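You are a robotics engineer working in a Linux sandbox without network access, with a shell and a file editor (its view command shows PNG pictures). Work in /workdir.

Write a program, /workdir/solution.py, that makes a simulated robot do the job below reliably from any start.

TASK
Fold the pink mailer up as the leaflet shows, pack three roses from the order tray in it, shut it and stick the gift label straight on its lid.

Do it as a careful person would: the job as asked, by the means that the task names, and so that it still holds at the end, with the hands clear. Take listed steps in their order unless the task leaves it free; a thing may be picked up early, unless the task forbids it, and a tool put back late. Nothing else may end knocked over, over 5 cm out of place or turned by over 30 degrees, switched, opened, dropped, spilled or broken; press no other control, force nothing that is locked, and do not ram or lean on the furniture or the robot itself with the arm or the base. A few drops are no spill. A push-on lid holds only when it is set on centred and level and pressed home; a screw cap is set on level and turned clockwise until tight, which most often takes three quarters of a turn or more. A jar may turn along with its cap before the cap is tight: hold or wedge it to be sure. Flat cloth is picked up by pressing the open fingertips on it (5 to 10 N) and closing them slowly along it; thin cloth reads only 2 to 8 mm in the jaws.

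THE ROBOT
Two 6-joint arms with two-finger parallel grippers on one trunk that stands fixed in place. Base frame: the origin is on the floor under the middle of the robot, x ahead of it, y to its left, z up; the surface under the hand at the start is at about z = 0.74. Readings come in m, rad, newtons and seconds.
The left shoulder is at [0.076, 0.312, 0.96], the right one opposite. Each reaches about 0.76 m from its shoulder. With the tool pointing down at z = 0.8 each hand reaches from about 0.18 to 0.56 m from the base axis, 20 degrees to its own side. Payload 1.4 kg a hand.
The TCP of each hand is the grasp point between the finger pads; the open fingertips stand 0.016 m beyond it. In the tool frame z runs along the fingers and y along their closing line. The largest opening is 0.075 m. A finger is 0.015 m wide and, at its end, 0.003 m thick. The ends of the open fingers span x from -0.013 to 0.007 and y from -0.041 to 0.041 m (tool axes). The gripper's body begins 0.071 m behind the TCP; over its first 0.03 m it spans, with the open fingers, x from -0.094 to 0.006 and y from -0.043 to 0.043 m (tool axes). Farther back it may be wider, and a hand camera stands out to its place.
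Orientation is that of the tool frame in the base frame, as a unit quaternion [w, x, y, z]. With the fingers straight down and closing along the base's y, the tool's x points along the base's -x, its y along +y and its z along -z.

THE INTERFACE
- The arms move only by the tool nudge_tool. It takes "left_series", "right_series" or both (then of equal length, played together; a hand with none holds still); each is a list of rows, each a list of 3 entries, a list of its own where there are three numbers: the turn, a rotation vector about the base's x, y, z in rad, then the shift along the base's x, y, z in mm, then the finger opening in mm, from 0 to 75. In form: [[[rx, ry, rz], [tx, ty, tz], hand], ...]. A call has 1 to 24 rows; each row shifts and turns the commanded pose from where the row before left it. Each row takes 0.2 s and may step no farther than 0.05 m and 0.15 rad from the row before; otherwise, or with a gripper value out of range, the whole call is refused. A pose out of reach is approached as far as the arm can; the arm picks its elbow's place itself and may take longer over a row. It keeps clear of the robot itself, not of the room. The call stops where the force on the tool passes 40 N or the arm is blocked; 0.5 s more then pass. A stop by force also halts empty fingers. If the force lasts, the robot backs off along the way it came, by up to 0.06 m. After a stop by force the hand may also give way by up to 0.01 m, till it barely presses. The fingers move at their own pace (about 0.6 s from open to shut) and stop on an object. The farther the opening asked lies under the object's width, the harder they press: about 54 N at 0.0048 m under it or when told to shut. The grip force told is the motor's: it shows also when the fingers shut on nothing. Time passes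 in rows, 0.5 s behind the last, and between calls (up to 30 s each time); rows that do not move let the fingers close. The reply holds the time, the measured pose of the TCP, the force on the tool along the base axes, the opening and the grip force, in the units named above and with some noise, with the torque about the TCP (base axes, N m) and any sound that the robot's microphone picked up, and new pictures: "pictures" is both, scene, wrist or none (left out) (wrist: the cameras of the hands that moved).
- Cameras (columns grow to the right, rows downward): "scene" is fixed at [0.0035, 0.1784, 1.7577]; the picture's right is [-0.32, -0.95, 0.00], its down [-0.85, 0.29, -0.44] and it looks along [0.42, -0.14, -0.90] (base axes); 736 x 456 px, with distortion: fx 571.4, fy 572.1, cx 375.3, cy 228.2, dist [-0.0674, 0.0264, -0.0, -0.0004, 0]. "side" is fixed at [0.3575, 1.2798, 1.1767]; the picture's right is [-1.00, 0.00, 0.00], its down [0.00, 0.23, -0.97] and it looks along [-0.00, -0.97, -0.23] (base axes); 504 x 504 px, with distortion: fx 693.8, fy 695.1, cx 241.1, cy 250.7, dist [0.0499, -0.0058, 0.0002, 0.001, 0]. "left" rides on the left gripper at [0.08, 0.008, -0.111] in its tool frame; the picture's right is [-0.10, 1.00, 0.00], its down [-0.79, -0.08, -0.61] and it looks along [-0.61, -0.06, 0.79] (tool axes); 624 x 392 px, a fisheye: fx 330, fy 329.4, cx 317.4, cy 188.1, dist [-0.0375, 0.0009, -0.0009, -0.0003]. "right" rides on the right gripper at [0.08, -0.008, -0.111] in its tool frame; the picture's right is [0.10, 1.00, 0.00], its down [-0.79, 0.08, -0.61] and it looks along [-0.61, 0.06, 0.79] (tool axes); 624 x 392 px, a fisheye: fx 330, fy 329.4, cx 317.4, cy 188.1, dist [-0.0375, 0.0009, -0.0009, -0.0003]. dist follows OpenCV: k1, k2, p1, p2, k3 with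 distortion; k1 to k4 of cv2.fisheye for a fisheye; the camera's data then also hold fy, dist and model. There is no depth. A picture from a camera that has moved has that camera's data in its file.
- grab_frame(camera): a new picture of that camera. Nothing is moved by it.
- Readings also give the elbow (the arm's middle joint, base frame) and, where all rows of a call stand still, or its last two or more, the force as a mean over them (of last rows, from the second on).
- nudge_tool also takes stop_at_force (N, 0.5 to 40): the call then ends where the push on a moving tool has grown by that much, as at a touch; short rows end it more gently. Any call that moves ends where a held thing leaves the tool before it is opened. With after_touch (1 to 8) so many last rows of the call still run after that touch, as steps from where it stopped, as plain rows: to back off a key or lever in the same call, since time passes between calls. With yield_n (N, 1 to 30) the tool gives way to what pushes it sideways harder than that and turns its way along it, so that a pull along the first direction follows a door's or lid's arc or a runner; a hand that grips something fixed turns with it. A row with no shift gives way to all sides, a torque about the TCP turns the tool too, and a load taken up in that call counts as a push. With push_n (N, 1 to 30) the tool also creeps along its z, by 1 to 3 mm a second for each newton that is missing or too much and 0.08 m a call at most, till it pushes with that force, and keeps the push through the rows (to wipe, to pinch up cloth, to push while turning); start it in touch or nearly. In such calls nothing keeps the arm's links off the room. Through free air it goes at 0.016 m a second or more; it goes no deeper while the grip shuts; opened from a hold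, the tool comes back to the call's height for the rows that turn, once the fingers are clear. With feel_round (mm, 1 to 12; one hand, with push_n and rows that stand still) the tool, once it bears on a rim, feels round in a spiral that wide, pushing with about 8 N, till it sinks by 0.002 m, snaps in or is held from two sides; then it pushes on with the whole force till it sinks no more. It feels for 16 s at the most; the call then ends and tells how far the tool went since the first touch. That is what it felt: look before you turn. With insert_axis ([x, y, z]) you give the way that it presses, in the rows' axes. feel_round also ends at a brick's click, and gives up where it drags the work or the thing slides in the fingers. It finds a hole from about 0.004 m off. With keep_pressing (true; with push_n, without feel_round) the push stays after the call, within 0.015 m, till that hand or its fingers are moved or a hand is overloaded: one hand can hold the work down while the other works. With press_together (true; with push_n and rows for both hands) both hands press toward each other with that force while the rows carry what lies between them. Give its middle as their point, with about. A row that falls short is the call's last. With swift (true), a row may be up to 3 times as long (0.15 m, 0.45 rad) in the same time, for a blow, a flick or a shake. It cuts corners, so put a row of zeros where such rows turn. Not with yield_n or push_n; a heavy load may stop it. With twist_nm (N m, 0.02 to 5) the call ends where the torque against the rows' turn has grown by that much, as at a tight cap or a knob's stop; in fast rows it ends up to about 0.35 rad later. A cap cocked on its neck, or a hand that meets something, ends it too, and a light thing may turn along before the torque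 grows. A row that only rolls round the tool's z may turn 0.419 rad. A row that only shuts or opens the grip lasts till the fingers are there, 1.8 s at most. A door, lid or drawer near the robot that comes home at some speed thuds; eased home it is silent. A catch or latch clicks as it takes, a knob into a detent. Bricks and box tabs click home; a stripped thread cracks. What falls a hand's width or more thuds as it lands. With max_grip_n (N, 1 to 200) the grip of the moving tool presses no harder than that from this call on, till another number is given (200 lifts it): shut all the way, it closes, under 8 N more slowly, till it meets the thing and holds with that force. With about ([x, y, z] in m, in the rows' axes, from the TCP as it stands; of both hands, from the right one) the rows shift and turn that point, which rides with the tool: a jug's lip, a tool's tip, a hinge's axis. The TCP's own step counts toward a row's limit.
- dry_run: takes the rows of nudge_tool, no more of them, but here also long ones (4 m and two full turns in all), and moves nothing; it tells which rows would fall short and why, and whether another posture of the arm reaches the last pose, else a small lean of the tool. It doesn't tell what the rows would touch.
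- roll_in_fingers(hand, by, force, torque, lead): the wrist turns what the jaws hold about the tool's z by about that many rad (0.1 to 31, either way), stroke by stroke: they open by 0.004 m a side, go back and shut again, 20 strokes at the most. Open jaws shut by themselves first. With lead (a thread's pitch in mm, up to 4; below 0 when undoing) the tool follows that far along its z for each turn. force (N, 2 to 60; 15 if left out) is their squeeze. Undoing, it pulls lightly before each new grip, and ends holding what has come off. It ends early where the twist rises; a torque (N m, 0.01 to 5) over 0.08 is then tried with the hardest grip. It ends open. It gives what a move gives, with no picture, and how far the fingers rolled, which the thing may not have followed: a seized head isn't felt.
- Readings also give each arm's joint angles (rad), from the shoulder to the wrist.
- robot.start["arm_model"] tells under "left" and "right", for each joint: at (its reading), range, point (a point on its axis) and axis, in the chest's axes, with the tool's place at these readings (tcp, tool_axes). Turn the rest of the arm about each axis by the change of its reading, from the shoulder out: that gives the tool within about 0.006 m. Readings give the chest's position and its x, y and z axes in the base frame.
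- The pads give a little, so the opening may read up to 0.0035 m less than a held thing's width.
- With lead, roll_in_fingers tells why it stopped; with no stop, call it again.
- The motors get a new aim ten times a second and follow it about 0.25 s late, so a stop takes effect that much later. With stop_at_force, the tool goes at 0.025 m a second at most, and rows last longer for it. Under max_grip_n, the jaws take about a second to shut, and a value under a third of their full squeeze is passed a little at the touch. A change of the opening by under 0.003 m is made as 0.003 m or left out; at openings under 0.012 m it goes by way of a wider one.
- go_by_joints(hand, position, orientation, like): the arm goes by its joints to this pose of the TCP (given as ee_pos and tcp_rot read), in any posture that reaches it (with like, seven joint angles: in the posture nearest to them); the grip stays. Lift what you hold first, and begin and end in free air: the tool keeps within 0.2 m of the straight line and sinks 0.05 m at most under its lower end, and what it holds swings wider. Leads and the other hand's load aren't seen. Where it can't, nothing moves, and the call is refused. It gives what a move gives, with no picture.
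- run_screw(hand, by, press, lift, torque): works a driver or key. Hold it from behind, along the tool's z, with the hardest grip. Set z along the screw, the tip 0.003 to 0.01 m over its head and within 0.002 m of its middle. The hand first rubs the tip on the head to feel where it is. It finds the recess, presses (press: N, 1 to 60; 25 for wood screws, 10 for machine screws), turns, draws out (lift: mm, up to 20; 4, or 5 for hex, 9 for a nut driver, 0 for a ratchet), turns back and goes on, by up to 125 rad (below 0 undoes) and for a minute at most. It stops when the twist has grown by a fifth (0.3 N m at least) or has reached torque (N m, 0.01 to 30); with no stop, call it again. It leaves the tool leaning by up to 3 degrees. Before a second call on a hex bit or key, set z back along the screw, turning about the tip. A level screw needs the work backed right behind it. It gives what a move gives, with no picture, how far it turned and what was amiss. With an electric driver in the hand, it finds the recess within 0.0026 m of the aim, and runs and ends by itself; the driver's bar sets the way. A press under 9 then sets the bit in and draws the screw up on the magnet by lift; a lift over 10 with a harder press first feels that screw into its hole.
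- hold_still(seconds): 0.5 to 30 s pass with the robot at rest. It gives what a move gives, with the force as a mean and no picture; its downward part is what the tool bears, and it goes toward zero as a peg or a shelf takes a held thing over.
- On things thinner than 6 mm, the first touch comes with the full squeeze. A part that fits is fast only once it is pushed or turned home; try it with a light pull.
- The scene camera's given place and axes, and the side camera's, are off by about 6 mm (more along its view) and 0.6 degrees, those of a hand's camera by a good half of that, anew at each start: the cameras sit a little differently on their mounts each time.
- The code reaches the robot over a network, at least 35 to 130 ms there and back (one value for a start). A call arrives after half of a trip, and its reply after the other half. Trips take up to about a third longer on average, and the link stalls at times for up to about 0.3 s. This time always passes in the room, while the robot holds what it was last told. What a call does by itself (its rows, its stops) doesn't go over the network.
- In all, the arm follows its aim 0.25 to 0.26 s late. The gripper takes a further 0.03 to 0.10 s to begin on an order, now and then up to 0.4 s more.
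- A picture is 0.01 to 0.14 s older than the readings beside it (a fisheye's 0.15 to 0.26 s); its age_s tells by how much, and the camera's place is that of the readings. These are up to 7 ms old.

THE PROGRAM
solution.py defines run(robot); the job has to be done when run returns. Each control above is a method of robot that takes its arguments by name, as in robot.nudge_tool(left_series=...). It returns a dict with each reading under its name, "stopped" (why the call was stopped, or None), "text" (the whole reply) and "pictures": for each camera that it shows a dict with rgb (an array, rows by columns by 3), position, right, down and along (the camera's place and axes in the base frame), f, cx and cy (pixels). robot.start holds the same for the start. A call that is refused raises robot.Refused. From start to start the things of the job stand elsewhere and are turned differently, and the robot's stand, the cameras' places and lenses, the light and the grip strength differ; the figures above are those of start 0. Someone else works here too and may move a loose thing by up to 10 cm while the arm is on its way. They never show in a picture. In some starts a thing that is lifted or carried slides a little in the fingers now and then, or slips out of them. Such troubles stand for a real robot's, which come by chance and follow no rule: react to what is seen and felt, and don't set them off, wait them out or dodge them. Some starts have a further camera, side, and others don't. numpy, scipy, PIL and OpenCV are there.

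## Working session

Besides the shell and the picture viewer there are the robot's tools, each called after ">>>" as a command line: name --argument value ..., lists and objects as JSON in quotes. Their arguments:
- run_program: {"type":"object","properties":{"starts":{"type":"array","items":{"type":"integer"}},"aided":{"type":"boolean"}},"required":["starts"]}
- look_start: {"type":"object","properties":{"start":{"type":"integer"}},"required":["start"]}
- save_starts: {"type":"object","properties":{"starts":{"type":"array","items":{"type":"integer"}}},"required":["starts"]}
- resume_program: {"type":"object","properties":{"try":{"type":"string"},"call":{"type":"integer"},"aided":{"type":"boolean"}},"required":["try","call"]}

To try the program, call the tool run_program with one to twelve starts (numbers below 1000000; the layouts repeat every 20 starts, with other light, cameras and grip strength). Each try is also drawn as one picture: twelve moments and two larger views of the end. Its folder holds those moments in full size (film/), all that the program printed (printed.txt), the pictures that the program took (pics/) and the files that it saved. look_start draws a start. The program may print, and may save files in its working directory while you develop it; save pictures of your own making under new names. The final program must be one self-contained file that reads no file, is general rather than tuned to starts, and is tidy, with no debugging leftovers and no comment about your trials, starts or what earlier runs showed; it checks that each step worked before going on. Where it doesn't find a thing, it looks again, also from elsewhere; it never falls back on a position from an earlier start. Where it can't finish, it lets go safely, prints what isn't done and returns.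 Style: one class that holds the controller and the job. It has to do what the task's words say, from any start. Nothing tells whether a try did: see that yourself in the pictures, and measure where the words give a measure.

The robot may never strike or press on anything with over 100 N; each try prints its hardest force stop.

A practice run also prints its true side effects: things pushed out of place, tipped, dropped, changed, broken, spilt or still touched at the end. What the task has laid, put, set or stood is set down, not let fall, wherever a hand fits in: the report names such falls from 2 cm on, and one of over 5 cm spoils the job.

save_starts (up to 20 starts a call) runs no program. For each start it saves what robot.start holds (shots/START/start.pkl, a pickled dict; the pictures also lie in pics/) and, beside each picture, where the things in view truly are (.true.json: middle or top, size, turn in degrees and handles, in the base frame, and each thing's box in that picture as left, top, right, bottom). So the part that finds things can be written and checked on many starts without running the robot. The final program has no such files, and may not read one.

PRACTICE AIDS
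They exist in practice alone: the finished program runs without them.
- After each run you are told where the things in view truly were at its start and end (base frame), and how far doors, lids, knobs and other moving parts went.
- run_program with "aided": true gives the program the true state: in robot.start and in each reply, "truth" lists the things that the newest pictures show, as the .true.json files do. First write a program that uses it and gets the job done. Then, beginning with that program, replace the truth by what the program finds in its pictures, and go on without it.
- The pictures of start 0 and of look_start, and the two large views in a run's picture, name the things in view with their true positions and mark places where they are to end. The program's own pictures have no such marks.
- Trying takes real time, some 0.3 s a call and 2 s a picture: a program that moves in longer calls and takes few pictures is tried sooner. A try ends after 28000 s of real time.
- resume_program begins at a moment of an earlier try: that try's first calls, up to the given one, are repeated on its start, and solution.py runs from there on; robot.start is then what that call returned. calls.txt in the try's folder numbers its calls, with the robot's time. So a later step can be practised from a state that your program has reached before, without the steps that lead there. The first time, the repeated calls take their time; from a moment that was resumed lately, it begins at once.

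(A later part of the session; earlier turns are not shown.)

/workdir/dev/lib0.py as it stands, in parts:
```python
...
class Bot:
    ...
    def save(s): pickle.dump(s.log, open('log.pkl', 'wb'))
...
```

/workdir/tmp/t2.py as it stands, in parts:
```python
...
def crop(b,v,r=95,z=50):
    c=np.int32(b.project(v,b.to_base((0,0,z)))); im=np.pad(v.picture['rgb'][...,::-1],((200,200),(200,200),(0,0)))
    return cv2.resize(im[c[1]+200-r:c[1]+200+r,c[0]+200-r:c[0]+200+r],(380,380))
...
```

>>> run_program --starts '[100,101,102,103,104,105,106,107,108,109,110,116]'

```text
start 100: the program ran to its end; ended at 1381 s after 690 calls; force stops 0; side effects: none; picture: runs/099_start100/film.png
truly, at the start (base frame, m): pink mailer middle [0.305, -0.104, 0.741], turned -70.0 degrees; rose middle [0.549, 0.339, 0.769], turned -79.0 degrees; pink mailer inside top [0.308, -0.103, 0.743], turned -70.0 degrees; rose middle [0.47, 0.244, 0.769], turned 141.0 degrees; rose middle [0.476, 0.319, 0.769], turned -149.0 degrees; gift label middle [0.432, -0.34, 0.815], turned -123.0 degrees; pink mailer back wall middle [0.382, -0.076, 0.741], turned to -0.0 degrees (shut 90.0, open 0.0); pink mailer front wall middle [0.227, -0.132, 0.741], turned to -0.0 degrees (shut 90.0, open 0.0); pink mailer right outer wall middle [0.344, -0.214, 0.741], turned to 0.0 degrees (shut 90.0, open 0.0); pink mailer right back ear middle [0.418, -0.179, 0.741], turned to 0.0 degrees (shut 90.0, open 0.0); pink mailer left outer wall middle [0.265, 0.006, 0.741], turned to 0.0 degrees (shut 90.0, open 0.0); pink mailer right front ear middle [0.265, -0.234, 0.741], turned to -0.0 degrees (shut 90.0, open 0.0); pink mailer right wall top middle [0.355, -0.244, 0.741],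 turned to -0.0 degrees (shut 90.0, open 0.0); pink mailer left back ear middle [0.344, 0.026, 0.741], turned to 0.0 degrees (shut 90.0, open 0.0); pink mailer left front ear middle [0.192, -0.029, 0.741], turned to -0.0 degrees (shut 90.0, open 0.0); pink mailer left wall top middle [0.254, 0.036, 0.741], turned to -0.0 degrees (shut 90.0, open 0.0)
truly, at the end (base frame, m): pink mailer middle [0.39, -0.019, 0.741], turned -86.0 degrees; rose middle [0.414, -0.014, 0.768], turned -94.0 degrees; pink mailer inside top [0.394, -0.019, 0.743], turned -86.0 degrees; rose middle [0.39, -0.06, 0.768], turned -172.0 degrees; rose middle [0.383, 0.025, 0.768], turned 54.0 degrees; gift label middle [0.391, -0.039, 0.798], turned -88.0 degrees; label feeder middle [0.47, -0.364, 0.777], turned -123.0 degrees; order tray middle [0.496, 0.312, 0.746], turned -38.0 degrees; pink mailer right wall top middle [0.397, -0.104, 0.799], turned to 79.8 degrees (shut 90.0, open 0.0); pink mailer right front ear middle [0.366, -0.106, 0.769], turned to 89.5 degrees (shut 90.0, open 0.0)
truly, parts that move: pink mailer back wall turns from 90 (shut) to 0 (open) degrees: -0 at the start, -0 to 161.7 on the way, 91 at the end; pink mailer front wall turns from 90 (shut) to 0 (open) degrees: -0 at the start, -0.2 to 90.6 on the way, 89.4 at the end; pink mailer right outer wall turns from 90 (shut) to 0 (open) degrees: 0 at the start, -0.1 to 90.4 on the way, 89.6 at the end; pink mailer right back ear turns from 90 (shut) to 0 (open) degrees: 0 at the start, -75.8 to 143.4 on the way, 89.5 at the end; pink mailer left outer wall turns from 90 (shut) to 0 (open) degrees: 0 at the start, 0 to 90.4 on the way, 89.6 at the end; pink mailer right front ear turns from 90 (shut) to 0 (open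) degrees: -0 at the start, -0 to 172 on the way, 89.5 at the end; pink mailer right wall top turns from 90 (shut) to 0 (open) degrees: -0 at the start, -0 to 98.2 on the way, 79.8 at the end; pink mailer left back ear turns from 90 (shut) to 0 (open) degrees: 0 at the start, -76.1 to 144.3 on the way, 89.5 at the end

start 101: the program ran to its end; ended at 1446 s after 699 calls; force stops 0; side effects: none; picture: runs/099_start101/film.png
truly, at the start (base frame, m): pink mailer middle [0.3, 0.02, 0.741], turned -75.0 degrees; rose middle [0.296, 0.306, 0.769], turned 100.0 degrees; pink mailer inside top [0.304, 0.021, 0.743], turned -75.0 degrees; rose middle [0.37, 0.325, 0.769], turned 30.0 degrees; rose middle [0.376, 0.401, 0.769], turned -40.0 degrees; gift label middle [0.436, -0.343, 0.815], turned -60.0 degrees; order tray middle [0.353, 0.339, 0.746], turned 140.0 degrees; pink mailer front wall middle [0.22, -0.001, 0.741], turned to -0.0 degrees (shut 90.0, open 0.0); pink mailer right front ear middle [0.249, -0.106, 0.741], turned to -0.0 degrees (shut 90.0, open 0.0); pink mailer right outer wall middle [0.33, -0.093, 0.741], turned to 0.0 degrees (shut 90.0, open 0.0); pink mailer back wall middle [0.38, 0.041, 0.741], turned to -0.0 degrees (shut 90.0, open 0.0); pink mailer left front ear middle [0.194, 0.104, 0.741], turned to -0.0 degrees (shut 90.0, open 0.0); pink mailer left outer wall middle [0.27, 0.133, 0.741], turned to 0.0 degrees (shut 90.0, open 0.0); pink mailer right wall top middle [0.338, -0.124, 0.741], turned to -0.0 degrees (shut 90.0, open 0.0); pink mailer left inner wall middle [0.254, 0.194, 0.741], turned to -0.0 degrees (shut 90.0, open 0.0); pink mailer right back ear middle [0.406, -0.065, 0.741],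 turned to 0.0 degrees (shut 90.0, open 0.0)
truly, at the end (base frame, m): pink mailer middle [0.392, 0.037, 0.741], turned -84.0 degrees; rose middle [0.416, 0.045, 0.768], turned 21.0 degrees; pink mailer inside top [0.396, 0.037, 0.743], turned -84.0 degrees; rose middle [0.391, 0.001, 0.768], turned -65.0 degrees; rose middle [0.384, 0.082, 0.768], turned 76.0 degrees; gift label middle [0.393, 0.016, 0.798], turned -86.0 degrees; order tray middle [0.353, 0.339, 0.746], turned 140.0 degrees; label feeder middle [0.475, -0.321, 0.777], turned -60.0 degrees; pink mailer left wall top middle [0.383, 0.122, 0.799], turned to 81.1 degrees (shut 90.0, open 0.0); pink mailer left front ear middle [0.353, 0.118, 0.769], turned to 89.5 degrees (shut 90.0, open 0.0); pink mailer left outer wall middle [0.383, 0.125, 0.77], turned to 89.6 degrees (shut 90.0, open 0.0); pink mailer left inner wall middle [0.384, 0.118, 0.772], turned to 98.1 degrees (shut 90.0, open 0.0); pink mailer left lid wing middle [0.385, 0.111, 0.776], turned to 96.4 degrees (shut 90.0, open 0.0); pink mailer left back ear middle [0.413, 0.125, 0.768], turned to 89.5 degrees (shut 90.0, open 0.0)
truly, parts that move: pink mailer front wall turns from 90 (shut) to 0 (open) degrees: -0 at the start, -0 to 89.6 on the way, 89.3 at the end; pink mailer right front ear turns from 90 (shut) to 0 (open) degrees: -0 at the start, -0 to 169 on the way, 89.5 at the end; pink mailer right outer wall turns from 90 (shut) to 0 (open) degrees: 0 at the start, -0.1 to 90.4 on the way, 89.6 at the end; pink mailer back wall turns from 90 (shut) to 0 (open) degrees: -0 at the start, -0 to 161.6 on the way, 91.1 at the end; pink mailer left front ear turns from 90 (shut) to 0 (open) degrees: -0 at the start, -0.4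 to 172 on the way, 89.5 at the end; pink mailer left outer wall turns from 90 (shut) to 0 (open) degrees: 0 at the start, 0 to 90.4 on the way, 89.6 at the end; pink mailer right wall top turns from 90 (shut) to 0 (open) degrees: -0 at the start, -0 to 96.9 on the way, 80.8 at the end; pink mailer left inner wall turns from 90 (shut) to 0 (open) degrees: -0 at the start, -0 to 110.3 on the way, 98.1 at the end

start 102: the program ran to its end; ended at 1442 s after 708 calls; force stops 0; side effects: none; picture: runs/099_start102/film.png
truly, at the start (base frame, m): pink mailer middle [0.458, -0.218, 0.741], turned -107.0 degrees; rose middle [0.418, 0.192, 0.769], turned 40.0 degrees; pink mailer inside top [0.462, -0.22, 0.743], turned -107.0 degrees; rose middle [0.472, 0.139, 0.769], turned -30.0 degrees; rose middle [0.541, 0.172, 0.769], turned -100.0 degrees; gift label middle [0.563, -0.477, 0.815], turned -81.0 degrees; pink mailer front wall middle [0.379, -0.195, 0.741], turned to -0.0 degrees (shut 90.0, open 0.0); pink mailer right front ear middle [0.349, -0.299, 0.741], turned to -0.0 degrees (shut 90.0, open 0.0); pink mailer right outer wall middle [0.424, -0.33, 0.741], turned to 0.0 degrees (shut 90.0, open 0.0); pink mailer left front ear middle [0.412, -0.091, 0.741], turned to -0.0 degrees (shut 90.0, open 0.0); pink mailer right wall top middle [0.415, -0.361, 0.741], turned to -0.0 degrees (shut 90.0, open 0.0); pink mailer right inner wall middle [0.405, -0.391, 0.741], turned to -0.0 degrees (shut 90.0, open 0.0); pink mailer left outer wall middle [0.492, -0.107, 0.741], turned to 0.0 degrees (shut 90.0, open 0.0); pink mailer back wall middle [0.537, -0.242, 0.741], turned to -0.0 degrees (shut 90.0, open 0.0); pink mailer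 right back ear middle [0.504, -0.346, 0.741], turned to 0.0 degrees (shut 90.0, open 0.0); pink mailer left wall top middle [0.501, -0.076, 0.741], turned to -0.0 degrees (shut 90.0, open 0.0)
truly, at the end (base frame, m): pink mailer middle [0.411, -0.081, 0.741], turned -77.0 degrees; rose middle [0.429, -0.074, 0.768], turned -105.0 degrees; pink mailer inside top [0.415, -0.08, 0.743], turned -77.0 degrees; rose middle [0.413, -0.122, 0.768], turned -97.0 degrees; gift label middle [0.412, -0.097, 0.798], turned -76.0 degrees; pink mailer right front ear middle [0.401, -0.171, 0.769], turned to 89.5 degrees (shut 90.0, open 0.0); pink mailer right wall top middle [0.431, -0.164, 0.799], turned to 80.7 degrees (shut 90.0, open 0.0); label feeder middle [0.608, -0.47, 0.777], turned -81.0 degrees; pink mailer right outer wall middle [0.431, -0.167, 0.77], turned to 89.6 degrees (shut 90.0, open 0.0); pink mailer right inner wall middle [0.43, -0.16, 0.772], turned to 98.5 degrees (shut 90.0, open 0.0); pink mailer right lid wing middle [0.429, -0.153, 0.776], turned to 97.2 degrees (shut 90.0, open 0.0); pink mailer right back ear middle [0.46, -0.157, 0.768], turned to 89.5 degrees (shut 90.0, open 0.0); order tray middle [0.48, 0.17, 0.746], turned 81.0 degrees
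truly, parts that move: pink mailer front wall turns from 90 (shut) to 0 (open) degrees: -0 at the start, -0 to 91.3 on the way, 89.3 at the end; pink mailer right front ear turns from 90 (shut) to 0 (open) degrees: -0 at the start, -0 to 168 on the way, 89.5 at the end; pink mailer right outer wall turns from 90 (shut) to 0 (open) degrees: 0 at the start, -0.1 to 90.4 on the way, 89.6 at the end; pink mailer left front ear turns from 90 (shut) to 0 (open) degrees: -0 at the start, -0 to 167.4 on the way, 89.5 at the end; pink mailer right wall top turns from 90 (shut) to 0 (open) degrees: -0 at the start, -0 to 99 on the way, 80.7 at the end; pink mailer right inner wall turns from 90 (shut) to 0 (open) degrees: -0 at the start, -0 to 109.8 on the way, 98.5 at the end; pink mailer left outer wall turns from 90 (shut) to 0 (open) degrees: 0 at the start, -1.1 to 90.4 on the way, 89.6 at the end; pink mailer back wall turns from 90 (shut) to 0 (open) degrees: -0 at the start, -0 to 161.5 on the way, 91.1 at the end

start 103: the program ran to its end; ended at 1565 s after 800 calls; force stops 0; side effects: none; picture: runs/099_start103/film.png
truly, at the start (base frame, m): pink mailer middle [0.298, -0.082, 0.741], turned -71.0 degrees; rose middle [0.484, 0.173, 0.769], turned 171.0 degrees; pink mailer inside top [0.302, -0.081, 0.743], turned -71.0 degrees; rose middle [0.489, 0.249, 0.769], turned 101.0 degrees; rose middle [0.42, 0.28, 0.769], turned 31.0 degrees; gift label middle [0.41, -0.498, 0.815], turned -81.0 degrees; pink mailer left back ear middle [0.341, 0.046, 0.741], turned to 0.0 degrees (shut 90.0, open 0.0); pink mailer left inner wall middle [0.241, 0.089, 0.741], turned to -0.0 degrees (shut 90.0, open 0.0); pink mailer left wall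 top middle [0.251, 0.059, 0.741], turned to -0.0 degrees (shut 90.0, open 0.0); pink mailer left outer wall middle [0.261, 0.029, 0.741], turned to 0.0 degrees (shut 90.0, open 0.0); pink mailer left lid wing middle [0.423, 0.063, 0.741], turned to 0.0 degrees (shut 90.0, open 0.0); pink mailer left front ear middle [0.187, -0.005, 0.741], turned to -0.0 degrees (shut 90.0, open 0.0); pink mailer right outer wall middle [0.335, -0.193, 0.741], turned to 0.0 degrees (shut 90.0, open 0.0); pink mailer back wall middle [0.377, -0.056, 0.741], turned to -0.0 degrees (shut 90.0, open 0.0); pink mailer right front ear middle [0.256, -0.211, 0.741], turned to -0.0 degrees (shut 90.0, open 0.0); pink mailer front wall middle [0.22, -0.108, 0.741], turned to -0.0 degrees (shut 90.0, open 0.0)
truly, at the end (base frame, m): pink mailer middle [0.41, -0.093, 0.741], turned -77.0 degrees; rose middle [0.417, -0.096, 0.768], turned 122.0 degrees; pink mailer inside top [0.414, -0.093, 0.743], turned -77.0 degrees; rose middle [0.405, -0.14, 0.768], turned 16.0 degrees; rose middle [0.378, -0.06, 0.768], turned -42.0 degrees; gift label middle [0.415, -0.111, 0.798], turned -77.0 degrees; label feeder middle [0.455, -0.491, 0.777], turned -81.0 degrees; pink mailer right front ear middle [0.399, -0.183, 0.769], turned to 89.5 degrees (shut 90.0, open 0.0); pink mailer right wall top middle [0.429, -0.177, 0.799], turned to 80.2 degrees (shut 90.0, open 0.0); order tray middle [0.471, 0.238, 0.746], turned -149.0 degrees; pink mailer right outer wall middle [0.429, -0.18, 0.77], turned to 89.6 degrees (shut 90.0, open 0.0); pink mailer right inner wall middle [0.428, -0.173, 0.772], turned to 99.0 degrees (shut 90.0, open 0.0); pink mailer right lid wing middle [0.427, -0.166, 0.775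], turned to 96.4 degrees (shut 90.0, open 0.0); pink mailer right back ear middle [0.458, -0.17, 0.768], turned to 89.5 degrees (shut 90.0, open 0.0); pink mailer front wall middle [0.357, -0.105, 0.77], turned to 89.4 degrees (shut 90.0, open 0.0); pink mailer tuck flap middle [0.36, -0.105, 0.769], turned to 88.1 degrees (shut 90.0, open 0.0)
truly, parts that move: pink mailer left back ear turns from 90 (shut) to 0 (open) degrees: 0 at the start, -76.5 to 144.2 on the way, 89.5 at the end; pink mailer left inner wall turns from 90 (shut) to 0 (open) degrees: -0 at the start, -0.2 to 109.3 on the way, 97.6 at the end; pink mailer left wall top turns from 90 (shut) to 0 (open) degrees: -0 at the start, -0.1 to 98.2 on the way, 81.6 at the end; pink mailer left outer wall turns from 90 (shut) to 0 (open) degrees: 0 at the start, -1.5 to 90.4 on the way, 89.6 at the end; pink mailer left lid wing turns from 90 (shut) to 0 (open) degrees: 0 at the start, -0.7 to 172 on the way, 95.3 at the end; pink mailer left front ear turns from 90 (shut) to 0 (open) degrees: -0 at the start, -0 to 168.3 on the way, 89.5 at the end; pink mailer right outer wall turns from 90 (shut) to 0 (open) degrees: 0 at the start, -0.1 to 90.4 on the way, 89.6 at the end; pink mailer back wall turns from 90 (shut) to 0 (open) degrees: -0 at the start, -0 to 161.8 on the way, 91.1 at the end

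start 104: the program ran to its end; ended at 1345 s after 685 calls; force stops 0; side effects: none; picture: runs/099_start104/film.png
truly, at the start (base frame, m): pink mailer middle [0.355, -0.01, 0.741], turned -70.0 degrees; rose middle [0.48, 0.238, 0.769], turned 153.0 degrees; pink mailer inside top [0.359, -0.009, 0.743], turned -70.0 degrees; rose middle [0.508, 0.308, 0.769], turned 83.0 degrees; rose middle [0.451, 0.358, 0.769], turned 13.0 degrees; gift label middle [0.436, -0.37, 0.815], turned -67.0 degrees; pink mailer front wall middle [0.278, -0.038, 0.741], turned to -0.0 degrees (shut 90.0, open 0.0); pink mailer left inner wall middle [0.294, 0.159, 0.741], turned to -0.0 degrees (shut 90.0, open 0.0); pink mailer right front ear middle [0.316, -0.14, 0.741], turned to -0.0 degrees (shut 90.0, open 0.0); pink mailer left wall top middle [0.305, 0.13, 0.741], turned to -0.0 degrees (shut 90.0, open 0.0); pink mailer left outer wall middle [0.316, 0.1, 0.741], turned to 0.0 degrees (shut 90.0, open 0.0); pink mailer left back ear middle [0.395, 0.119, 0.741], turned to 0.0 degrees (shut 90.0, open 0.0); pink mailer right outer wall middle [0.395, -0.12, 0.741], turned to 0.0 degrees (shut 90.0, open 0.0); pink mailer left front ear middle [0.242, 0.064, 0.741], turned to -0.0 degrees (shut 90.0, open 0.0); pink mailer right wall top middle [0.406, -0.15, 0.741], turned to -0.0 degrees (shut 90.0, open 0.0); order tray middle [0.487, 0.303, 0.746], turned -167.0 degrees
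truly, at the end (base frame, m): pink mailer middle [0.415, 0.016, 0.741], turned -84.0 degrees; rose middle [0.439, 0.025, 0.768], turned 144.0 degrees; pink mailer inside top [0.419, 0.017, 0.743], turned -84.0 degrees; rose middle [0.421, -0.023, 0.768], turned 64.0 degrees; rose middle [0.401, 0.062, 0.768], turned -70.0 degrees; gift label middle [0.408, -0.001, 0.798], turned -84.0 degrees; label feeder middle [0.478, -0.352, 0.777], turned -67.0 degrees; order tray middle [0.487, 0.303, 0.746], turned -167.0 degrees; pink mailer left wall top middle [0.406, 0.101, 0.799], turned to 83.1 degrees (shut 90.0, open 0.0)
truly, parts that move: pink mailer front wall turns from 90 (shut) to 0 (open) degrees: -0 at the start, -0 to 89.7 on the way, 89.4 at the end; pink mailer left inner wall turns from 90 (shut) to 0 (open) degrees: -0 at the start, -0 to 110.8 on the way, 96.2 at the end; pink mailer right front ear turns from 90 (shut) to 0 (open) degrees: -0 at the start, -0 to 168.1 on the way, 89.5 at the end; pink mailer left wall top turns from 90 (shut) to 0 (open) degrees: -0 at the start, -0 to 98 on the way, 83.1 at the end; pink mailer left outer wall turns from 90 (shut) to 0 (open) degrees: 0 at the start, -1.5 to 90.4 on the way, 89.5 at the end; pink mailer left back ear turns from 90 (shut) to 0 (open) degrees: 0 at the start, -76.2 to 144.2 on the way, 89.5 at the end; pink mailer right outer wall turns from 90 (shut) to 0 (open) degrees: 0 at the start, -0.1 to 90.4 on the way, 89.6 at the end; pink mailer left front ear turns from 90 (shut) to 0 (open) degrees: -0 at the start, -6.7 to 167.6 on the way, 89.5 at the end

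start 105: the program ran to its end; ended at 1337 s after 661 calls; force stops 0; side effects: none; picture: runs/099_start105/film.png
truly, at the start (base frame, m): pink mailer middle [0.375, -0.074, 0.741], turned -93.0 degrees; rose middle [0.431, 0.299, 0.769], turned -173.0 degrees; pink mailer inside top [0.379, -0.075, 0.743], turned -93.0 degrees; rose middle [0.396, 0.232, 0.769], turned 117.0 degrees; rose middle [0.507, 0.288, 0.769], turned -103.0 degrees; gift label middle [0.42, -0.405, 0.815], turned -66.0 degrees; pink mailer right front ear middle [0.288, -0.178, 0.741], turned to -0.0 degrees (shut 90.0, open 0.0); pink mailer front wall middle [0.293, -0.07, 0.741], turned to -0.0 degrees (shut 90.0, open 0.0); pink mailer right outer wall middle [0.369, -0.191, 0.741], turned to 0.0 degrees (shut 90.0, open 0.0); pink mailer right wall top middle [0.367, -0.223, 0.741], turned to -0.0 degrees (shut 90.0, open 0.0); pink mailer right inner wall middle [0.365, -0.254, 0.741], turned to -0.0 degrees (shut 90.0, open 0.0); pink mailer right back ear middle [0.45, -0.187, 0.741], turned to 0.0 degrees (shut 90.0, open 0.0); pink mailer back wall middle [0.458, -0.079, 0.741], turned to -0.0 degrees (shut 90.0, open 0.0); pink mailer left front ear middle [0.3, 0.038, 0.741], turned to -0.0 degrees (shut 90.0, open 0.0); pink mailer left outer wall middle [0.381, 0.043, 0.741], turned to 0.0 degrees (shut 90.0, open 0.0); pink mailer left wall top middle [0.383, 0.074, 0.741], turned to -0.0 degrees (shut 90.0, open 0.0)
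truly, at the end (base frame, m): pink mailer middle [0.412, 0.0, 0.741], turned -75.0 degrees; rose middle [0.435, 0.008, 0.768], turned -78.0 degrees; pink mailer inside top [0.416, 0.001, 0.743], turned -75.0 degrees; rose middle [0.419, -0.041, 0.768], turned 61.0 degrees; rose middle [0.397, 0.038, 0.768], turned 41.0 degrees; gift label middle [0.417, -0.018, 0.798], turned -75.0 degrees; label feeder middle [0.461, -0.387, 0.777], turned -66.0 degrees; order tray middle [0.441, 0.28, 0.746], turned -63.0 degrees
truly, parts that move: pink mailer right front ear turns from 90 (shut) to 0 (open) degrees: -0 at the start, -0 to 167.7 on the way, 89.5 at the end; pink mailer front wall turns from 90 (shut) to 0 (open) degrees: -0 at the start, -0.2 to 89.7 on the way, 89.4 at the end; pink mailer right outer wall turns from 90 (shut) to 0 (open) degrees: 0 at the start, -0.1 to 90.4 on the way, 89.6 at the end; pink mailer right wall top turns from 90 (shut) to 0 (open) degrees: -0 at the start, -0 to 98.3 on the way, 80.5 at the end; pink mailer right inner wall turns from 90 (shut) to 0 (open) degrees: -0 at the start, -0 to 102.4 on the way, 98.7 at the end; pink mailer right back ear turns from 90 (shut) to 0 (open) degrees: 0 at the start, -73 to 143.6 on the way, 89.5 at the end; pink mailer back wall turns from 90 (shut) to 0 (open) degrees: -0 at the start, -0 to 160.9 on the way, 91.1 at the end; pink mailer left front ear turns from 90 (shut) to 0 (open) degrees: -0 at the start, -0 to 166.8 on the way, 89.5 at the end

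start 106: the program ran to its end; ended at 1409 s after 697 calls; force stops 0; side effects: none; picture: runs/099_start106/film.png
truly, at the start (base frame, m): pink mailer middle [0.313, -0.101, 0.741], turned -105.0 degrees; rose middle [0.439, 0.246, 0.769], turned -149.0 degrees; pink mailer inside top [0.317, -0.102, 0.743], turned -105.0 degrees; rose middle [0.37, 0.277, 0.769], turned -79.0 degrees; rose middle [0.376, 0.353, 0.769], turned -9.0 degrees; gift label middle [0.389, -0.422, 0.815], turned -111.0 degrees; pink mailer back wall middle [0.393, -0.123, 0.741], turned to -0.0 degrees (shut 90.0, open 0.0); pink mailer front wall middle [0.233, -0.08, 0.741], turned to -0.0 degrees (shut 90.0, open 0.0); pink mailer right outer wall middle [0.283, -0.215, 0.741], turned to 0.0 degrees (shut 90.0, open 0.0); pink mailer right back ear middle [0.363, -0.227, 0.741], turned to 0.0 degrees (shut 90.0, open 0.0); pink mailer right front ear middle [0.207, -0.186, 0.741], turned to -0.0 degrees (shut 90.0, open 0.0); pink mailer right wall top middle [0.275, -0.245, 0.741], turned to -0.0 degrees (shut 90.0, open 0.0); pink mailer left outer wall middle [0.343, 0.012, 0.741], turned to 0.0 degrees (shut 90.0, open 0.0); pink mailer right inner wall middle [0.267, -0.276, 0.741], turned to -0.0 degrees (shut 90.0, open 0.0); pink mailer left back ear middle [0.419, -0.017, 0.741], turned to 0.0 degrees (shut 90.0, open 0.0); pink mailer left front ear middle [0.262, 0.024, 0.741], turned to -0.0 degrees (shut 90.0, open 0.0)
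truly, at the end (base frame, m): pink mailer middle [0.395, -0.049, 0.741], turned -76.0 degrees; rose middle [0.419, -0.039, 0.768], turned -113.0 degrees; pink mailer inside top [0.399, -0.048, 0.743], turned -76.0 degrees; rose middle [0.407, -0.091, 0.768], turned -23.0 degrees; rose middle [0.38, -0.005, 0.768], turned -157.0 degrees; gift label middle [0.393, -0.065, 0.798], turned -78.0 degrees; label feeder middle [0.431, -0.439, 0.777], turned -111.0 degrees; order tray middle [0.389, 0.289, 0.746], turned 31.0 degrees; pink mailer right front ear middle [0.387, -0.139, 0.769], turned to 89.5 degrees (shut 90.0, open 0.0); pink mailer right wall top middle [0.416, -0.131, 0.799], turned to 80.0 degrees (shut 90.0, open 0.0); pink mailer right outer wall middle [0.417, -0.134, 0.77], turned to 89.6 degrees (shut 90.0, open 0.0); pink mailer right inner wall middle [0.415, -0.128, 0.772], turned to 99.1 degrees (shut 90.0, open 0.0); pink mailer right lid wing middle [0.414, -0.121, 0.775], turned to 96.6 degrees (shut 90.0, open 0.0)
truly, parts that move: pink mailer back wall turns from 90 (shut) to 0 (open) degrees: -0 at the start, -0 to 162 on the way, 91.1 at the end; pink mailer front wall turns from 90 (shut) to 0 (open) degrees: -0 at the start, -0 to 89.7 on the way, 89.4 at the end; pink mailer right outer wall turns from 90 (shut) to 0 (open) degrees: 0 at the start, -0.1 to 90.4 on the way, 89.6 at the end; pink mailer right back ear turns from 90 (shut) to 0 (open) degrees: 0 at the start, -76.8 to 145.6 on the way, 89.5 at the end; pink mailer right front ear turns from 90 (shut) to 0 (open) degrees: -0 at the start, -0 to 167.8 on the way, 89.5 at the end; pink mailer right wall top turns from 90 (shut) to 0 (open) degrees: -0 at the start, -0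 to 98.1 on the way, 80 at the end; pink mailer left outer wall turns from 90 (shut) to 0 (open) degrees: 0 at the start, -0.4 to 90.4 on the way, 89.6 at the end; pink mailer right inner wall turns from 90 (shut) to 0 (open) degrees: -0 at the start, -0 to 110.2 on the way, 99.1 at the end

start 107: the program ran to its end; ended at 1442 s after 712 calls; force stops 0; side effects: none; picture: runs/099_start107/film.png
truly, at the start (base frame, m): pink mailer middle [0.29, -0.092, 0.741], turned -101.0 degrees; rose middle [0.49, 0.16, 0.769], turned 74.0 degrees; pink mailer inside top [0.294, -0.093, 0.743], turned -101.0 degrees; rose middle [0.45, 0.095, 0.769], turned 144.0 degrees; rose middle [0.441, 0.218, 0.769], turned 4.0 degrees; gift label middle [0.433, -0.478, 0.815], turned -96.0 degrees; pink mailer back wall middle [0.371, -0.107, 0.741], turned to -0.0 degrees (shut 90.0, open 0.0); pink mailer right outer wall middle [0.268, -0.207, 0.741], turned to 0.0 degrees (shut 90.0, open 0.0); pink mailer right back ear middle [0.349, -0.214, 0.741], turned to 0.0 degrees (shut 90.0, open 0.0); pink mailer right wall top middle [0.262, -0.238, 0.741], turned to -0.0 degrees (shut 90.0, open 0.0); pink mailer front wall middle [0.209, -0.077, 0.741], turned to -0.0 degrees (shut 90.0, open 0.0); pink mailer right front ear middle [0.19, -0.183, 0.741], turned to -0.0 degrees (shut 90.0, open 0.0); pink mailer right inner wall middle [0.256, -0.269, 0.741], turned to -0.0 degrees (shut 90.0, open 0.0); pink mailer lid middle [0.45, -0.123, 0.741], turned to -0.0 degrees (shut 90.0, open 0.0); pink mailer right lid wing middle [0.433, -0.219, 0.741], turned to 0.0 degrees (shut 90.0, open 0.0); pink mailer left back ear middle [0.39, -0.001,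 0.741], turned to 0.0 degrees (shut 90.0, open 0.0)
truly, at the end (base frame, m): pink mailer middle [0.433, -0.098, 0.741], turned -81.0 degrees; rose middle [0.454, -0.093, 0.768], turned 147.0 degrees; pink mailer inside top [0.437, -0.097, 0.743], turned -81.0 degrees; rose middle [0.431, -0.133, 0.768], turned 55.0 degrees; rose middle [0.419, -0.058, 0.768], turned -72.0 degrees; gift label middle [0.436, -0.115, 0.798], turned -80.0 degrees; label feeder middle [0.479, -0.483, 0.777], turned -96.0 degrees; pink mailer right front ear middle [0.417, -0.187, 0.769], turned to 89.5 degrees (shut 90.0, open 0.0); pink mailer right wall top middle [0.447, -0.182, 0.799], turned to 81.0 degrees (shut 90.0, open 0.0); pink mailer right outer wall middle [0.448, -0.185, 0.77], turned to 89.6 degrees (shut 90.0, open 0.0); pink mailer right inner wall middle [0.446, -0.178, 0.772], turned to 98.2 degrees (shut 90.0, open 0.0); pink mailer right lid wing middle [0.446, -0.171, 0.776], turned to 96.8 degrees (shut 90.0, open 0.0); pink mailer right back ear middle [0.476, -0.177, 0.768], turned to 89.5 degrees (shut 90.0, open 0.0); pink mailer front wall middle [0.379, -0.107, 0.77], turned to 89.4 degrees (shut 90.0, open 0.0); pink mailer tuck flap middle [0.382, -0.106, 0.769], turned to 88.1 degrees (shut 90.0, open 0.0)
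truly, parts that move: pink mailer back wall turns from 90 (shut) to 0 (open) degrees: -0 at the start, -0 to 160.9 on the way, 91.1 at the end; pink mailer right outer wall turns from 90 (shut) to 0 (open) degrees: 0 at the start, -0.1 to 90.3 on the way, 89.6 at the end; pink mailer right back ear turns from 90 (shut) to 0 (open) degrees: 0 at the start, -72.9 to 150.8 on the way, 89.5 at the end; pink mailer right wall top turns from 90 (shut) to 0 (open) degrees: -0 at the start, -0 to 98.3 on the way, 81 at the end; pink mailer front wall turns from 90 (shut) to 0 (open) degrees: -0 at the start, -0 to 91.3 on the way, 89.4 at the end; pink mailer right front ear turns from 90 (shut) to 0 (open) degrees: -0 at the start, -0 to 167.8 on the way, 89.5 at the end; pink mailer right inner wall turns from 90 (shut) to 0 (open) degrees: -0 at the start, -0 to 102.1 on the way, 98.2 at the end; pink mailer lid turns from 90 (shut) to 0 (open) degrees: -0 at the start, -25.2 to 91.5 on the way, 91.4 at the end

start 108: the program ran to its end; ended at 1362 s after 675 calls; force stops 0; side effects: none; picture: runs/099_start108/film.png
truly, at the start (base frame, m): pink mailer middle [0.316, 0.025, 0.741], turned -112.0 degrees; rose middle [0.421, 0.285, 0.769], turned 130.0 degrees; pink mailer inside top [0.32, 0.023, 0.743], turned -112.0 degrees; rose middle [0.442, 0.407, 0.769], turned -10.0 degrees; rose middle [0.475, 0.338, 0.769], turned 60.0 degrees; gift label middle [0.408, -0.345, 0.815], turned -66.0 degrees; pink mailer right outer wall middle [0.272, -0.084, 0.741], turned to 0.0 degrees (shut 90.0, open 0.0); pink mailer right front ear middle [0.2, -0.046, 0.741], turned to -0.0 degrees (shut 90.0, open 0.0); pink mailer right wall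 top middle [0.26, -0.113, 0.741], turned to -0.0 degrees (shut 90.0, open 0.0); pink mailer front wall middle [0.24, 0.055, 0.741], turned to -0.0 degrees (shut 90.0, open 0.0); pink mailer right inner wall middle [0.249, -0.142, 0.741], turned to -0.0 degrees (shut 90.0, open 0.0); pink mailer right back ear middle [0.351, -0.106, 0.741], turned to 0.0 degrees (shut 90.0, open 0.0); pink mailer back wall middle [0.393, -0.006, 0.741], turned to -0.0 degrees (shut 90.0, open 0.0); pink mailer right lid wing middle [0.432, -0.127, 0.741], turned to 0.0 degrees (shut 90.0, open 0.0); pink mailer left front ear middle [0.281, 0.156, 0.741], turned to -0.0 degrees (shut 90.0, open 0.0); pink mailer left outer wall middle [0.359, 0.133, 0.741], turned to 0.0 degrees (shut 90.0, open 0.0)
truly, at the end (base frame, m): pink mailer middle [0.408, -0.018, 0.741], turned -89.0 degrees; rose middle [0.438, -0.008, 0.768], turned 9.0 degrees; pink mailer inside top [0.412, -0.017, 0.743], turned -89.0 degrees; rose middle [0.416, -0.047, 0.768], turned -104.0 degrees; rose middle [0.403, 0.028, 0.768], turned 44.0 degrees; gift label middle [0.408, -0.036, 0.798], turned -88.0 degrees; label feeder middle [0.45, -0.327, 0.777], turned -66.0 degrees; order tray middle [0.453, 0.342, 0.746], turned 170.0 degrees; pink mailer right wall top middle [0.41, -0.103, 0.799], turned to 81.2 degrees (shut 90.0, open 0.0); pink mailer right front ear middle [0.38, -0.103, 0.769], turned to 89.5 degrees (shut 90.0, open 0.0)
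truly, parts that move: pink mailer right outer wall turns from 90 (shut) to 0 (open) degrees: 0 at the start, -0.1 to 90.4 on the way, 89.6 at the end; pink mailer right front ear turns from 90 (shut) to 0 (open) degrees: -0 at the start, -0 to 167.4 on the way, 89.5 at the end; pink mailer right wall top turns from 90 (shut) to 0 (open) degrees: -0 at the start, -0 to 99 on the way, 81.2 at the end; pink mailer front wall turns from 90 (shut) to 0 (open) degrees: -0 at the start, -0 to 90.2 on the way, 89.4 at the end; pink mailer right inner wall turns from 90 (shut) to 0 (open) degrees: -0 at the start, -0 to 101.3 on the way, 98 at the end; pink mailer right back ear turns from 90 (shut) to 0 (open) degrees: 0 at the start, -74 to 153.9 on the way, 89.5 at the end; pink mailer back wall turns from 90 (shut) to 0 (open) degrees: -0 at the start, -0 to 161.1 on the way, 91 at the end; pink mailer right lid wing turns from 90 (shut) to 0 (open) degrees: 0 at the start, -0.9 to 172 on the way, 97 at the end

start 109: the program ran to its end; ended at 1304 s after 664 calls; force stops 0; side effects: none; picture: runs/099_start109/film.png
truly, at the start (base frame, m): pink mailer middle [0.29, -0.06, 0.741], turned -62.0 degrees; rose middle [0.375, 0.262, 0.769], turned -44.0 degrees; pink mailer inside top [0.293, -0.058, 0.743], turned -62.0 degrees; rose middle [0.336, 0.328, 0.769], turned 26.0 degrees; rose middle [0.45, 0.277, 0.769], turned -114.0 degrees; gift label middle [0.401, -0.432, 0.815], turned -65.0 degrees; pink mailer right outer wall middle [0.345, -0.163, 0.741], turned to 0.0 degrees (shut 90.0, open 0.0); pink mailer left lid wing middle [0.388, 0.104, 0.741], turned to 0.0 degrees (shut 90.0, open 0.0); pink mailer back wall middle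 [0.363, -0.021, 0.741], turned to -0.0 degrees (shut 90.0, open 0.0); pink mailer right back ear middle [0.412, -0.117, 0.741], turned to 0.0 degrees (shut 90.0, open 0.0); pink mailer right wall top middle [0.36, -0.191, 0.741], turned to -0.0 degrees (shut 90.0, open 0.0); pink mailer front wall middle [0.217, -0.099, 0.741], turned to -0.0 degrees (shut 90.0, open 0.0); pink mailer right front ear middle [0.269, -0.194, 0.741], turned to -0.0 degrees (shut 90.0, open 0.0); pink mailer left back ear middle [0.31, 0.074, 0.741], turned to 0.0 degrees (shut 90.0, open 0.0); order tray middle [0.384, 0.282, 0.746], turned 66.0 degrees; pink mailer right inner wall middle [0.375, -0.219, 0.741], turned to -0.0 degrees (shut 90.0, open 0.0)
truly, at the end (base frame, m): pink mailer middle [0.397, -0.027, 0.741], turned -73.0 degrees; rose middle [0.417, -0.017, 0.768], turned -104.0 degrees; pink mailer inside top [0.401, -0.026, 0.743], turned -73.0 degrees; rose middle [0.408, -0.073, 0.768], turned -85.0 degrees; rose middle [0.373, 0.006, 0.768], turned -15.0 degrees; gift label middle [0.402, -0.042, 0.798], turned -74.0 degrees; label feeder middle [0.442, -0.413, 0.777], turned -65.0 degrees; order tray middle [0.384, 0.282, 0.746], turned 66.0 degrees; pink mailer right front ear middle [0.393, -0.118, 0.769], turned to 89.5 degrees (shut 90.0, open 0.0); pink mailer right wall top middle [0.422, -0.109, 0.799], turned to 80.3 degrees (shut 90.0, open 0.0)
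truly, parts that move: pink mailer right outer wall turns from 90 (shut) to 0 (open) degrees: 0 at the start, -0.1 to 90.4 on the way, 89.6 at the end; pink mailer left lid wing turns from 90 (shut) to 0 (open) degrees: 0 at the start, 0 to 172 on the way, 95.6 at the end; pink mailer back wall turns from 90 (shut) to 0 (open) degrees: -0 at the start, -0 to 160.6 on the way, 91 at the end; pink mailer right back ear turns from 90 (shut) to 0 (open) degrees: 0 at the start, -72.3 to 144.9 on the way, 89.5 at the end; pink mailer right wall top turns from 90 (shut) to 0 (open) degrees: -0 at the start, -0 to 98.2 on the way, 80.3 at the end; pink mailer front wall turns from 90 (shut) to 0 (open) degrees: -0 at the start, -0 to 89.7 on the way, 89.4 at the end; pink mailer right front ear turns from 90 (shut) to 0 (open) degrees: -0 at the start, -0 to 167.6 on the way, 89.5 at the end; pink mailer left back ear turns from 90 (shut) to 0 (open) degrees: 0 at the start, -72.6 to 144.6 on the way, 89.5 at the end

start 110: the program ran to its end; ended at 1364 s after 663 calls; force stops 0; side effects: none; picture: runs/099_start110/film.png
truly, at the start (base frame, m): pink mailer middle [0.426, -0.151, 0.741], turned -83.0 degrees; rose middle [0.622, 0.2, 0.769], turned 63.0 degrees; pink mailer inside top [0.43, -0.15, 0.743], turned -83.0 degrees; rose middle [0.586, 0.267, 0.769], turned -7.0 degrees; rose middle [0.571, 0.144, 0.769], turned 133.0 degrees; gift label middle [0.499, -0.465, 0.815], turned -78.0 degrees; pink mailer right front ear middle [0.359, -0.269, 0.741], turned to -0.0 degrees (shut 90.0, open 0.0); pink mailer right inner wall middle [0.449, -0.33, 0.741], turned to -0.0 degrees (shut 90.0, open 0.0); pink mailer right wall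 top middle [0.445, -0.299, 0.741], turned to -0.0 degrees (shut 90.0, open 0.0); label feeder middle [0.544, -0.455, 0.777], turned -78.0 degrees; pink mailer right outer wall middle [0.441, -0.267, 0.741], turned to 0.0 degrees (shut 90.0, open 0.0); pink mailer front wall middle [0.345, -0.161, 0.741], turned to -0.0 degrees (shut 90.0, open 0.0); pink mailer right back ear middle [0.52, -0.249, 0.741], turned to 0.0 degrees (shut 90.0, open 0.0)
truly, at the end (base frame, m): pink mailer middle [0.408, -0.102, 0.741], turned -78.0 degrees; rose middle [0.424, -0.095, 0.768], turned 150.0 degrees; pink mailer inside top [0.412, -0.101, 0.743], turned -78.0 degrees; rose middle [0.41, -0.149, 0.768], turned 46.0 degrees; rose middle [0.386, -0.059, 0.768], turned -83.0 degrees; gift label middle [0.408, -0.117, 0.798], turned -77.0 degrees; label feeder middle [0.544, -0.455, 0.777], turned -78.0 degrees; pink mailer right front ear middle [0.395, -0.191, 0.769], turned to 89.5 degrees (shut 90.0, open 0.0); pink mailer right wall top middle [0.425, -0.185, 0.799], turned to 81.0 degrees (shut 90.0, open 0.0); pink mailer right outer wall middle [0.426, -0.188, 0.77], turned to 89.6 degrees (shut 90.0, open 0.0); pink mailer right inner wall middle [0.425, -0.181, 0.772], turned to 98.2 degrees (shut 90.0, open 0.0); pink mailer right lid wing middle [0.424, -0.175, 0.775], turned to 96.5 degrees (shut 90.0, open 0.0); pink mailer right back ear middle [0.455, -0.179, 0.768], turned to 89.5 degrees (shut 90.0, open 0.0); pink mailer front wall middle [0.355, -0.113, 0.77], turned to 89.3 degrees (shut 90.0, open 0.0); pink mailer tuck flap middle [0.358, -0.112, 0.769], turned to 88.1 degrees (shut 90.0, open 0.0); pink mailer lid middle [0.408, -0.102, 0.796], turned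 to 91.4 degrees (shut 90.0, open 0.0)
truly, parts that move: pink mailer right front ear turns from 90 (shut) to 0 (open) degrees: -0 at the start, -0 to 171.2 on the way, 89.5 at the end; pink mailer right inner wall turns from 90 (shut) to 0 (open) degrees: -0 at the start, -0 to 101.7 on the way, 98.2 at the end; pink mailer right wall top turns from 90 (shut) to 0 (open) degrees: -0 at the start, -0 to 98.3 on the way, 81 at the end; pink mailer right outer wall turns from 90 (shut) to 0 (open) degrees: 0 at the start, -0.1 to 90.4 on the way, 89.6 at the end; pink mailer front wall turns from 90 (shut) to 0 (open) degrees: -0 at the start, -0.5 to 91.3 on the way, 89.3 at the end; pink mailer right back ear turns from 90 (shut) to 0 (open) degrees: 0 at the start, -73.1 to 143.3 on the way, 89.5 at the end; pink mailer left back ear turns from 90 (shut) to 0 (open) degrees: 0 at the start, -73.5 to 143.9 on the way, 89.5 at the end; pink mailer left inner wall turns from 90 (shut) to 0 (open) degrees: -0 at the start, -0.1 to 109.5 on the way, 96.1 at the end

start 116: the program ran to its end; ended at 1403 s after 713 calls; force stops 0; side effects: none; picture: runs/099_start116/film.png
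truly, at the start (base frame, m): pink mailer middle [0.413, -0.046, 0.741], turned -71.0 degrees; rose middle [0.428, 0.258, 0.769], turned -50.0 degrees; pink mailer inside top [0.417, -0.045, 0.743], turned -71.0 degrees; rose middle [0.396, 0.327, 0.769], turned 20.0 degrees; rose middle [0.504, 0.265, 0.769], turned -120.0 degrees; gift label middle [0.519, -0.353, 0.815], turned -72.0 degrees; label feeder middle [0.562, -0.339, 0.777], turned -72.0 degrees; pink mailer right front ear middle [0.371, -0.175, 0.741], turned to -0.0 degrees (shut 90.0, open 0.0); pink mailer right inner wall middle [0.471, -0.217, 0.741], turned to -0.0 degrees (shut 90.0, open 0.0); pink mailer right wall top middle [0.461, -0.187, 0.741], turned to -0.0 degrees (shut 90.0, open 0.0); order tray middle [0.439, 0.277, 0.746], turned 60.0 degrees; pink mailer right outer wall middle [0.451, -0.157, 0.741], turned to 0.0 degrees (shut 90.0, open 0.0); pink mailer front wall middle [0.335, -0.073, 0.741], turned to -0.0 degrees (shut 90.0, open 0.0)
truly, at the end (base frame, m): pink mailer middle [0.398, 0.019, 0.741], turned -87.0 degrees; rose middle [0.421, 0.023, 0.768], turned -123.0 degrees; pink mailer inside top [0.402, 0.019, 0.743], turned -87.0 degrees; rose middle [0.399, -0.027, 0.768], turned -94.0 degrees; rose middle [0.388, 0.06, 0.768], turned -65.0 degrees; gift label middle [0.391, -0.004, 0.798], turned -88.0 degrees; order tray middle [0.441, 0.283, 0.746], turned 62.0 degrees; label feeder middle [0.562, -0.339, 0.777], turned -72.0 degrees; pink mailer left wall top middle [0.394, 0.104, 0.799], turned to 81.4 degrees (shut 90.0, open 0.0)
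truly, parts that move: pink mailer right front ear turns from 90 (shut) to 0 (open) degrees: -0 at the start, -0 to 165.4 on the way, 89.5 at the end; pink mailer right inner wall turns from 90 (shut) to 0 (open) degrees: -0 at the start, -0 to 110.7 on the way, 98.7 at the end; pink mailer right wall top turns from 90 (shut) to 0 (open) degrees: -0 at the start, -0 to 98.4 on the way, 80.5 at the end; pink mailer right outer wall turns from 90 (shut) to 0 (open) degrees: 0 at the start, -0.1 to 90.4 on the way, 89.6 at the end; pink mailer front wall turns from 90 (shut) to 0 (open) degrees: -0 at the start, -0 to 89.7 on the way, 89.4 at the end; pink mailer left inner wall turns from 90 (shut) to 0 (open) degrees: -0 at the start, -0.2 to 109.5 on the way, 97.8 at the end; pink mailer left lid wing turns from 90 (shut) to 0 (open) degrees: 0 at the start, 0 to 172 on the way, 95.6 at the end; pink mailer left back ear turns from 90 (shut) to 0 (open) degrees: 0 at the start, -72.8 to 144.5 on the way, 89.5 at the end
```

```bash
cd /workdir; ls; ls runs | tail -14; ls runs/099_start102; ls runs/099_start102/film; ls runs/099_start102/pics | wc -l; cmp solution.py old/final_v1.py && echo same; wc -l solution.py
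```

```text
dev
dry.py
ed.py
exp
fin.py
lg
mk.py
mo
off.py
old
opt.py
pics
py
runs
shots
sm
solution.py
src
start0
tmp
097_start62
098_start76
099_start100
099_start101
099_start102
099_start103
099_start104
099_start105
099_start106
099_start107
099_start108
099_start109
099_start110
099_start116
calls.txt
film
film.png
pics
printed.txt
solution.py
00_0s.png
01_93s.png
02_302s.png
03_466s.png
04_621s.png
05_765s.png
06_929s.png
07_980s.png
08_1071s.png
09_1179s.png
10_1322s.png
11_1442s.png
382
same
1791 solution.py
```

```bash
cd /workdir; cat > tmp/m1.py <<'E'
from PIL import Image
import glob
fs=sorted(glob.glob('runs/099_start*/film.png'))
im=Image.open(fs[0]);print(im.size)
for k in range(2):
    W,H=im.size
    out=Image.new('RGB',(1800,1320))
    for i,f in enumerate(fs[6*k:6*k+6]):
        a=Image.open(f); W,H=a.size
        a=a.crop((0,H//2,W,H)).resize((900,440))
        out.paste(a,((i%2)*900,(i//2)*440))
    out.save(f'tmp/e{k}.png')
E
python3 tmp/m1.py; ls runs/099_start102/pics | grep png | tr '\n' ' '
```

```text
(1280, 1000)
000_left.png 000_right.png 000_scene.png 000_side.png 004_scene.png 010_left.png 014_left.png 017_left.png 021_left.png 025_left.png 029_left.png 033_left.png 036_left.png 040_left.png 043_left.png 048_left.png 052_left.png 055_left.png 059_left.png 062_left.png 066_left.png 074_right.png 078_right.png 082_right.png 085_right.png 089_right.png 093_right.png 096_right.png 100_right.png 104_right.png 107_right.png 111_right.png 114_right.png 118_right.png 121_right.png 125_right.png 128_right.png 132_scene.png 150_left.png 152_right.png 154_scene.png 169_left.png 171_right.png 172_scene.png 178_left.png 180_right.png 181_scene.png 190_left.png 192_right.png 193_scene.png 201_left.png 203_right.png 204_scene.png 212_left.png 214_right.png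 215_scene.png 225_left.png 227_right.png 228_scene.png 240_left.png 242_right.png 243_scene.png 253_left.png 255_right.png 256_scene.png 264_left.png 267_right.png 268_scene.png 275_left.png 277_right.png 278_scene.png 285_left.png 287_right.png 288_scene.png 296_left.png 298_right.png 299_scene.png 305_left.png 307_right.png 308_scene.png 327_left.png 329_right.png 330_scene.png 333_left.png 335_right.png 336_scene.png 343_left.png 345_right.png 346_scene.png 354_right.png 356_left.png 357_scene.png 364_right.png 366_left.png 367_scene.png 374_right.png 376_left.png 377_scene.png 385_right.png 387_left.png 388_scene.png 409_right.png 411_left.png 412_scene.png 415_right.png 417_left.png 418_scene.png 425_right.png 427_left.png 428_scene.png 432_left.png 434_right.png 435_scene.png 437_scene.png 440_left.png 444_left.png 455_left.png 458_left.png 460_right.png 461_scene.png 463_scene.png 466_left.png 469_left.png 479_left.png 484_left.png 486_right.png 487_scene.png 489_scene.png 492_left.png 495_left.png 504_left.png 508_left.png 511_right.png 512_scene.png 520_right.png 522_left.png 523_scene.png 530_left.png 532_right.png 533_scene.png 540_left.png 542_right.png 543_scene.png 553_left.png 555_right.png 556_scene.png 564_left.png 566_right.png 567_scene.png 575_right.png 577_left.png 578_scene.png 585_right.png 587_left.png 588_scene.png 598_right.png 600_left.png 601_scene.png 608_right.png 610_left.png 611_scene.png 620_right.png 622_left.png 623_scene.png 631_right.png 633_left.png 634_scene.png 641_right.png 643_left.png 644_scene.png 648_left.png 650_right.png 651_scene.png 657_right.png 659_left.png 660_scene.png 666_right.png 668_left.png 669_scene.png 683_right.png 685_left.png 686_scene.png 700_left.png 702_right.png 703_scene.png 706_left.png 708_right.png 709_scene.png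 712_right.png 722_left.png 750_left.png 
```

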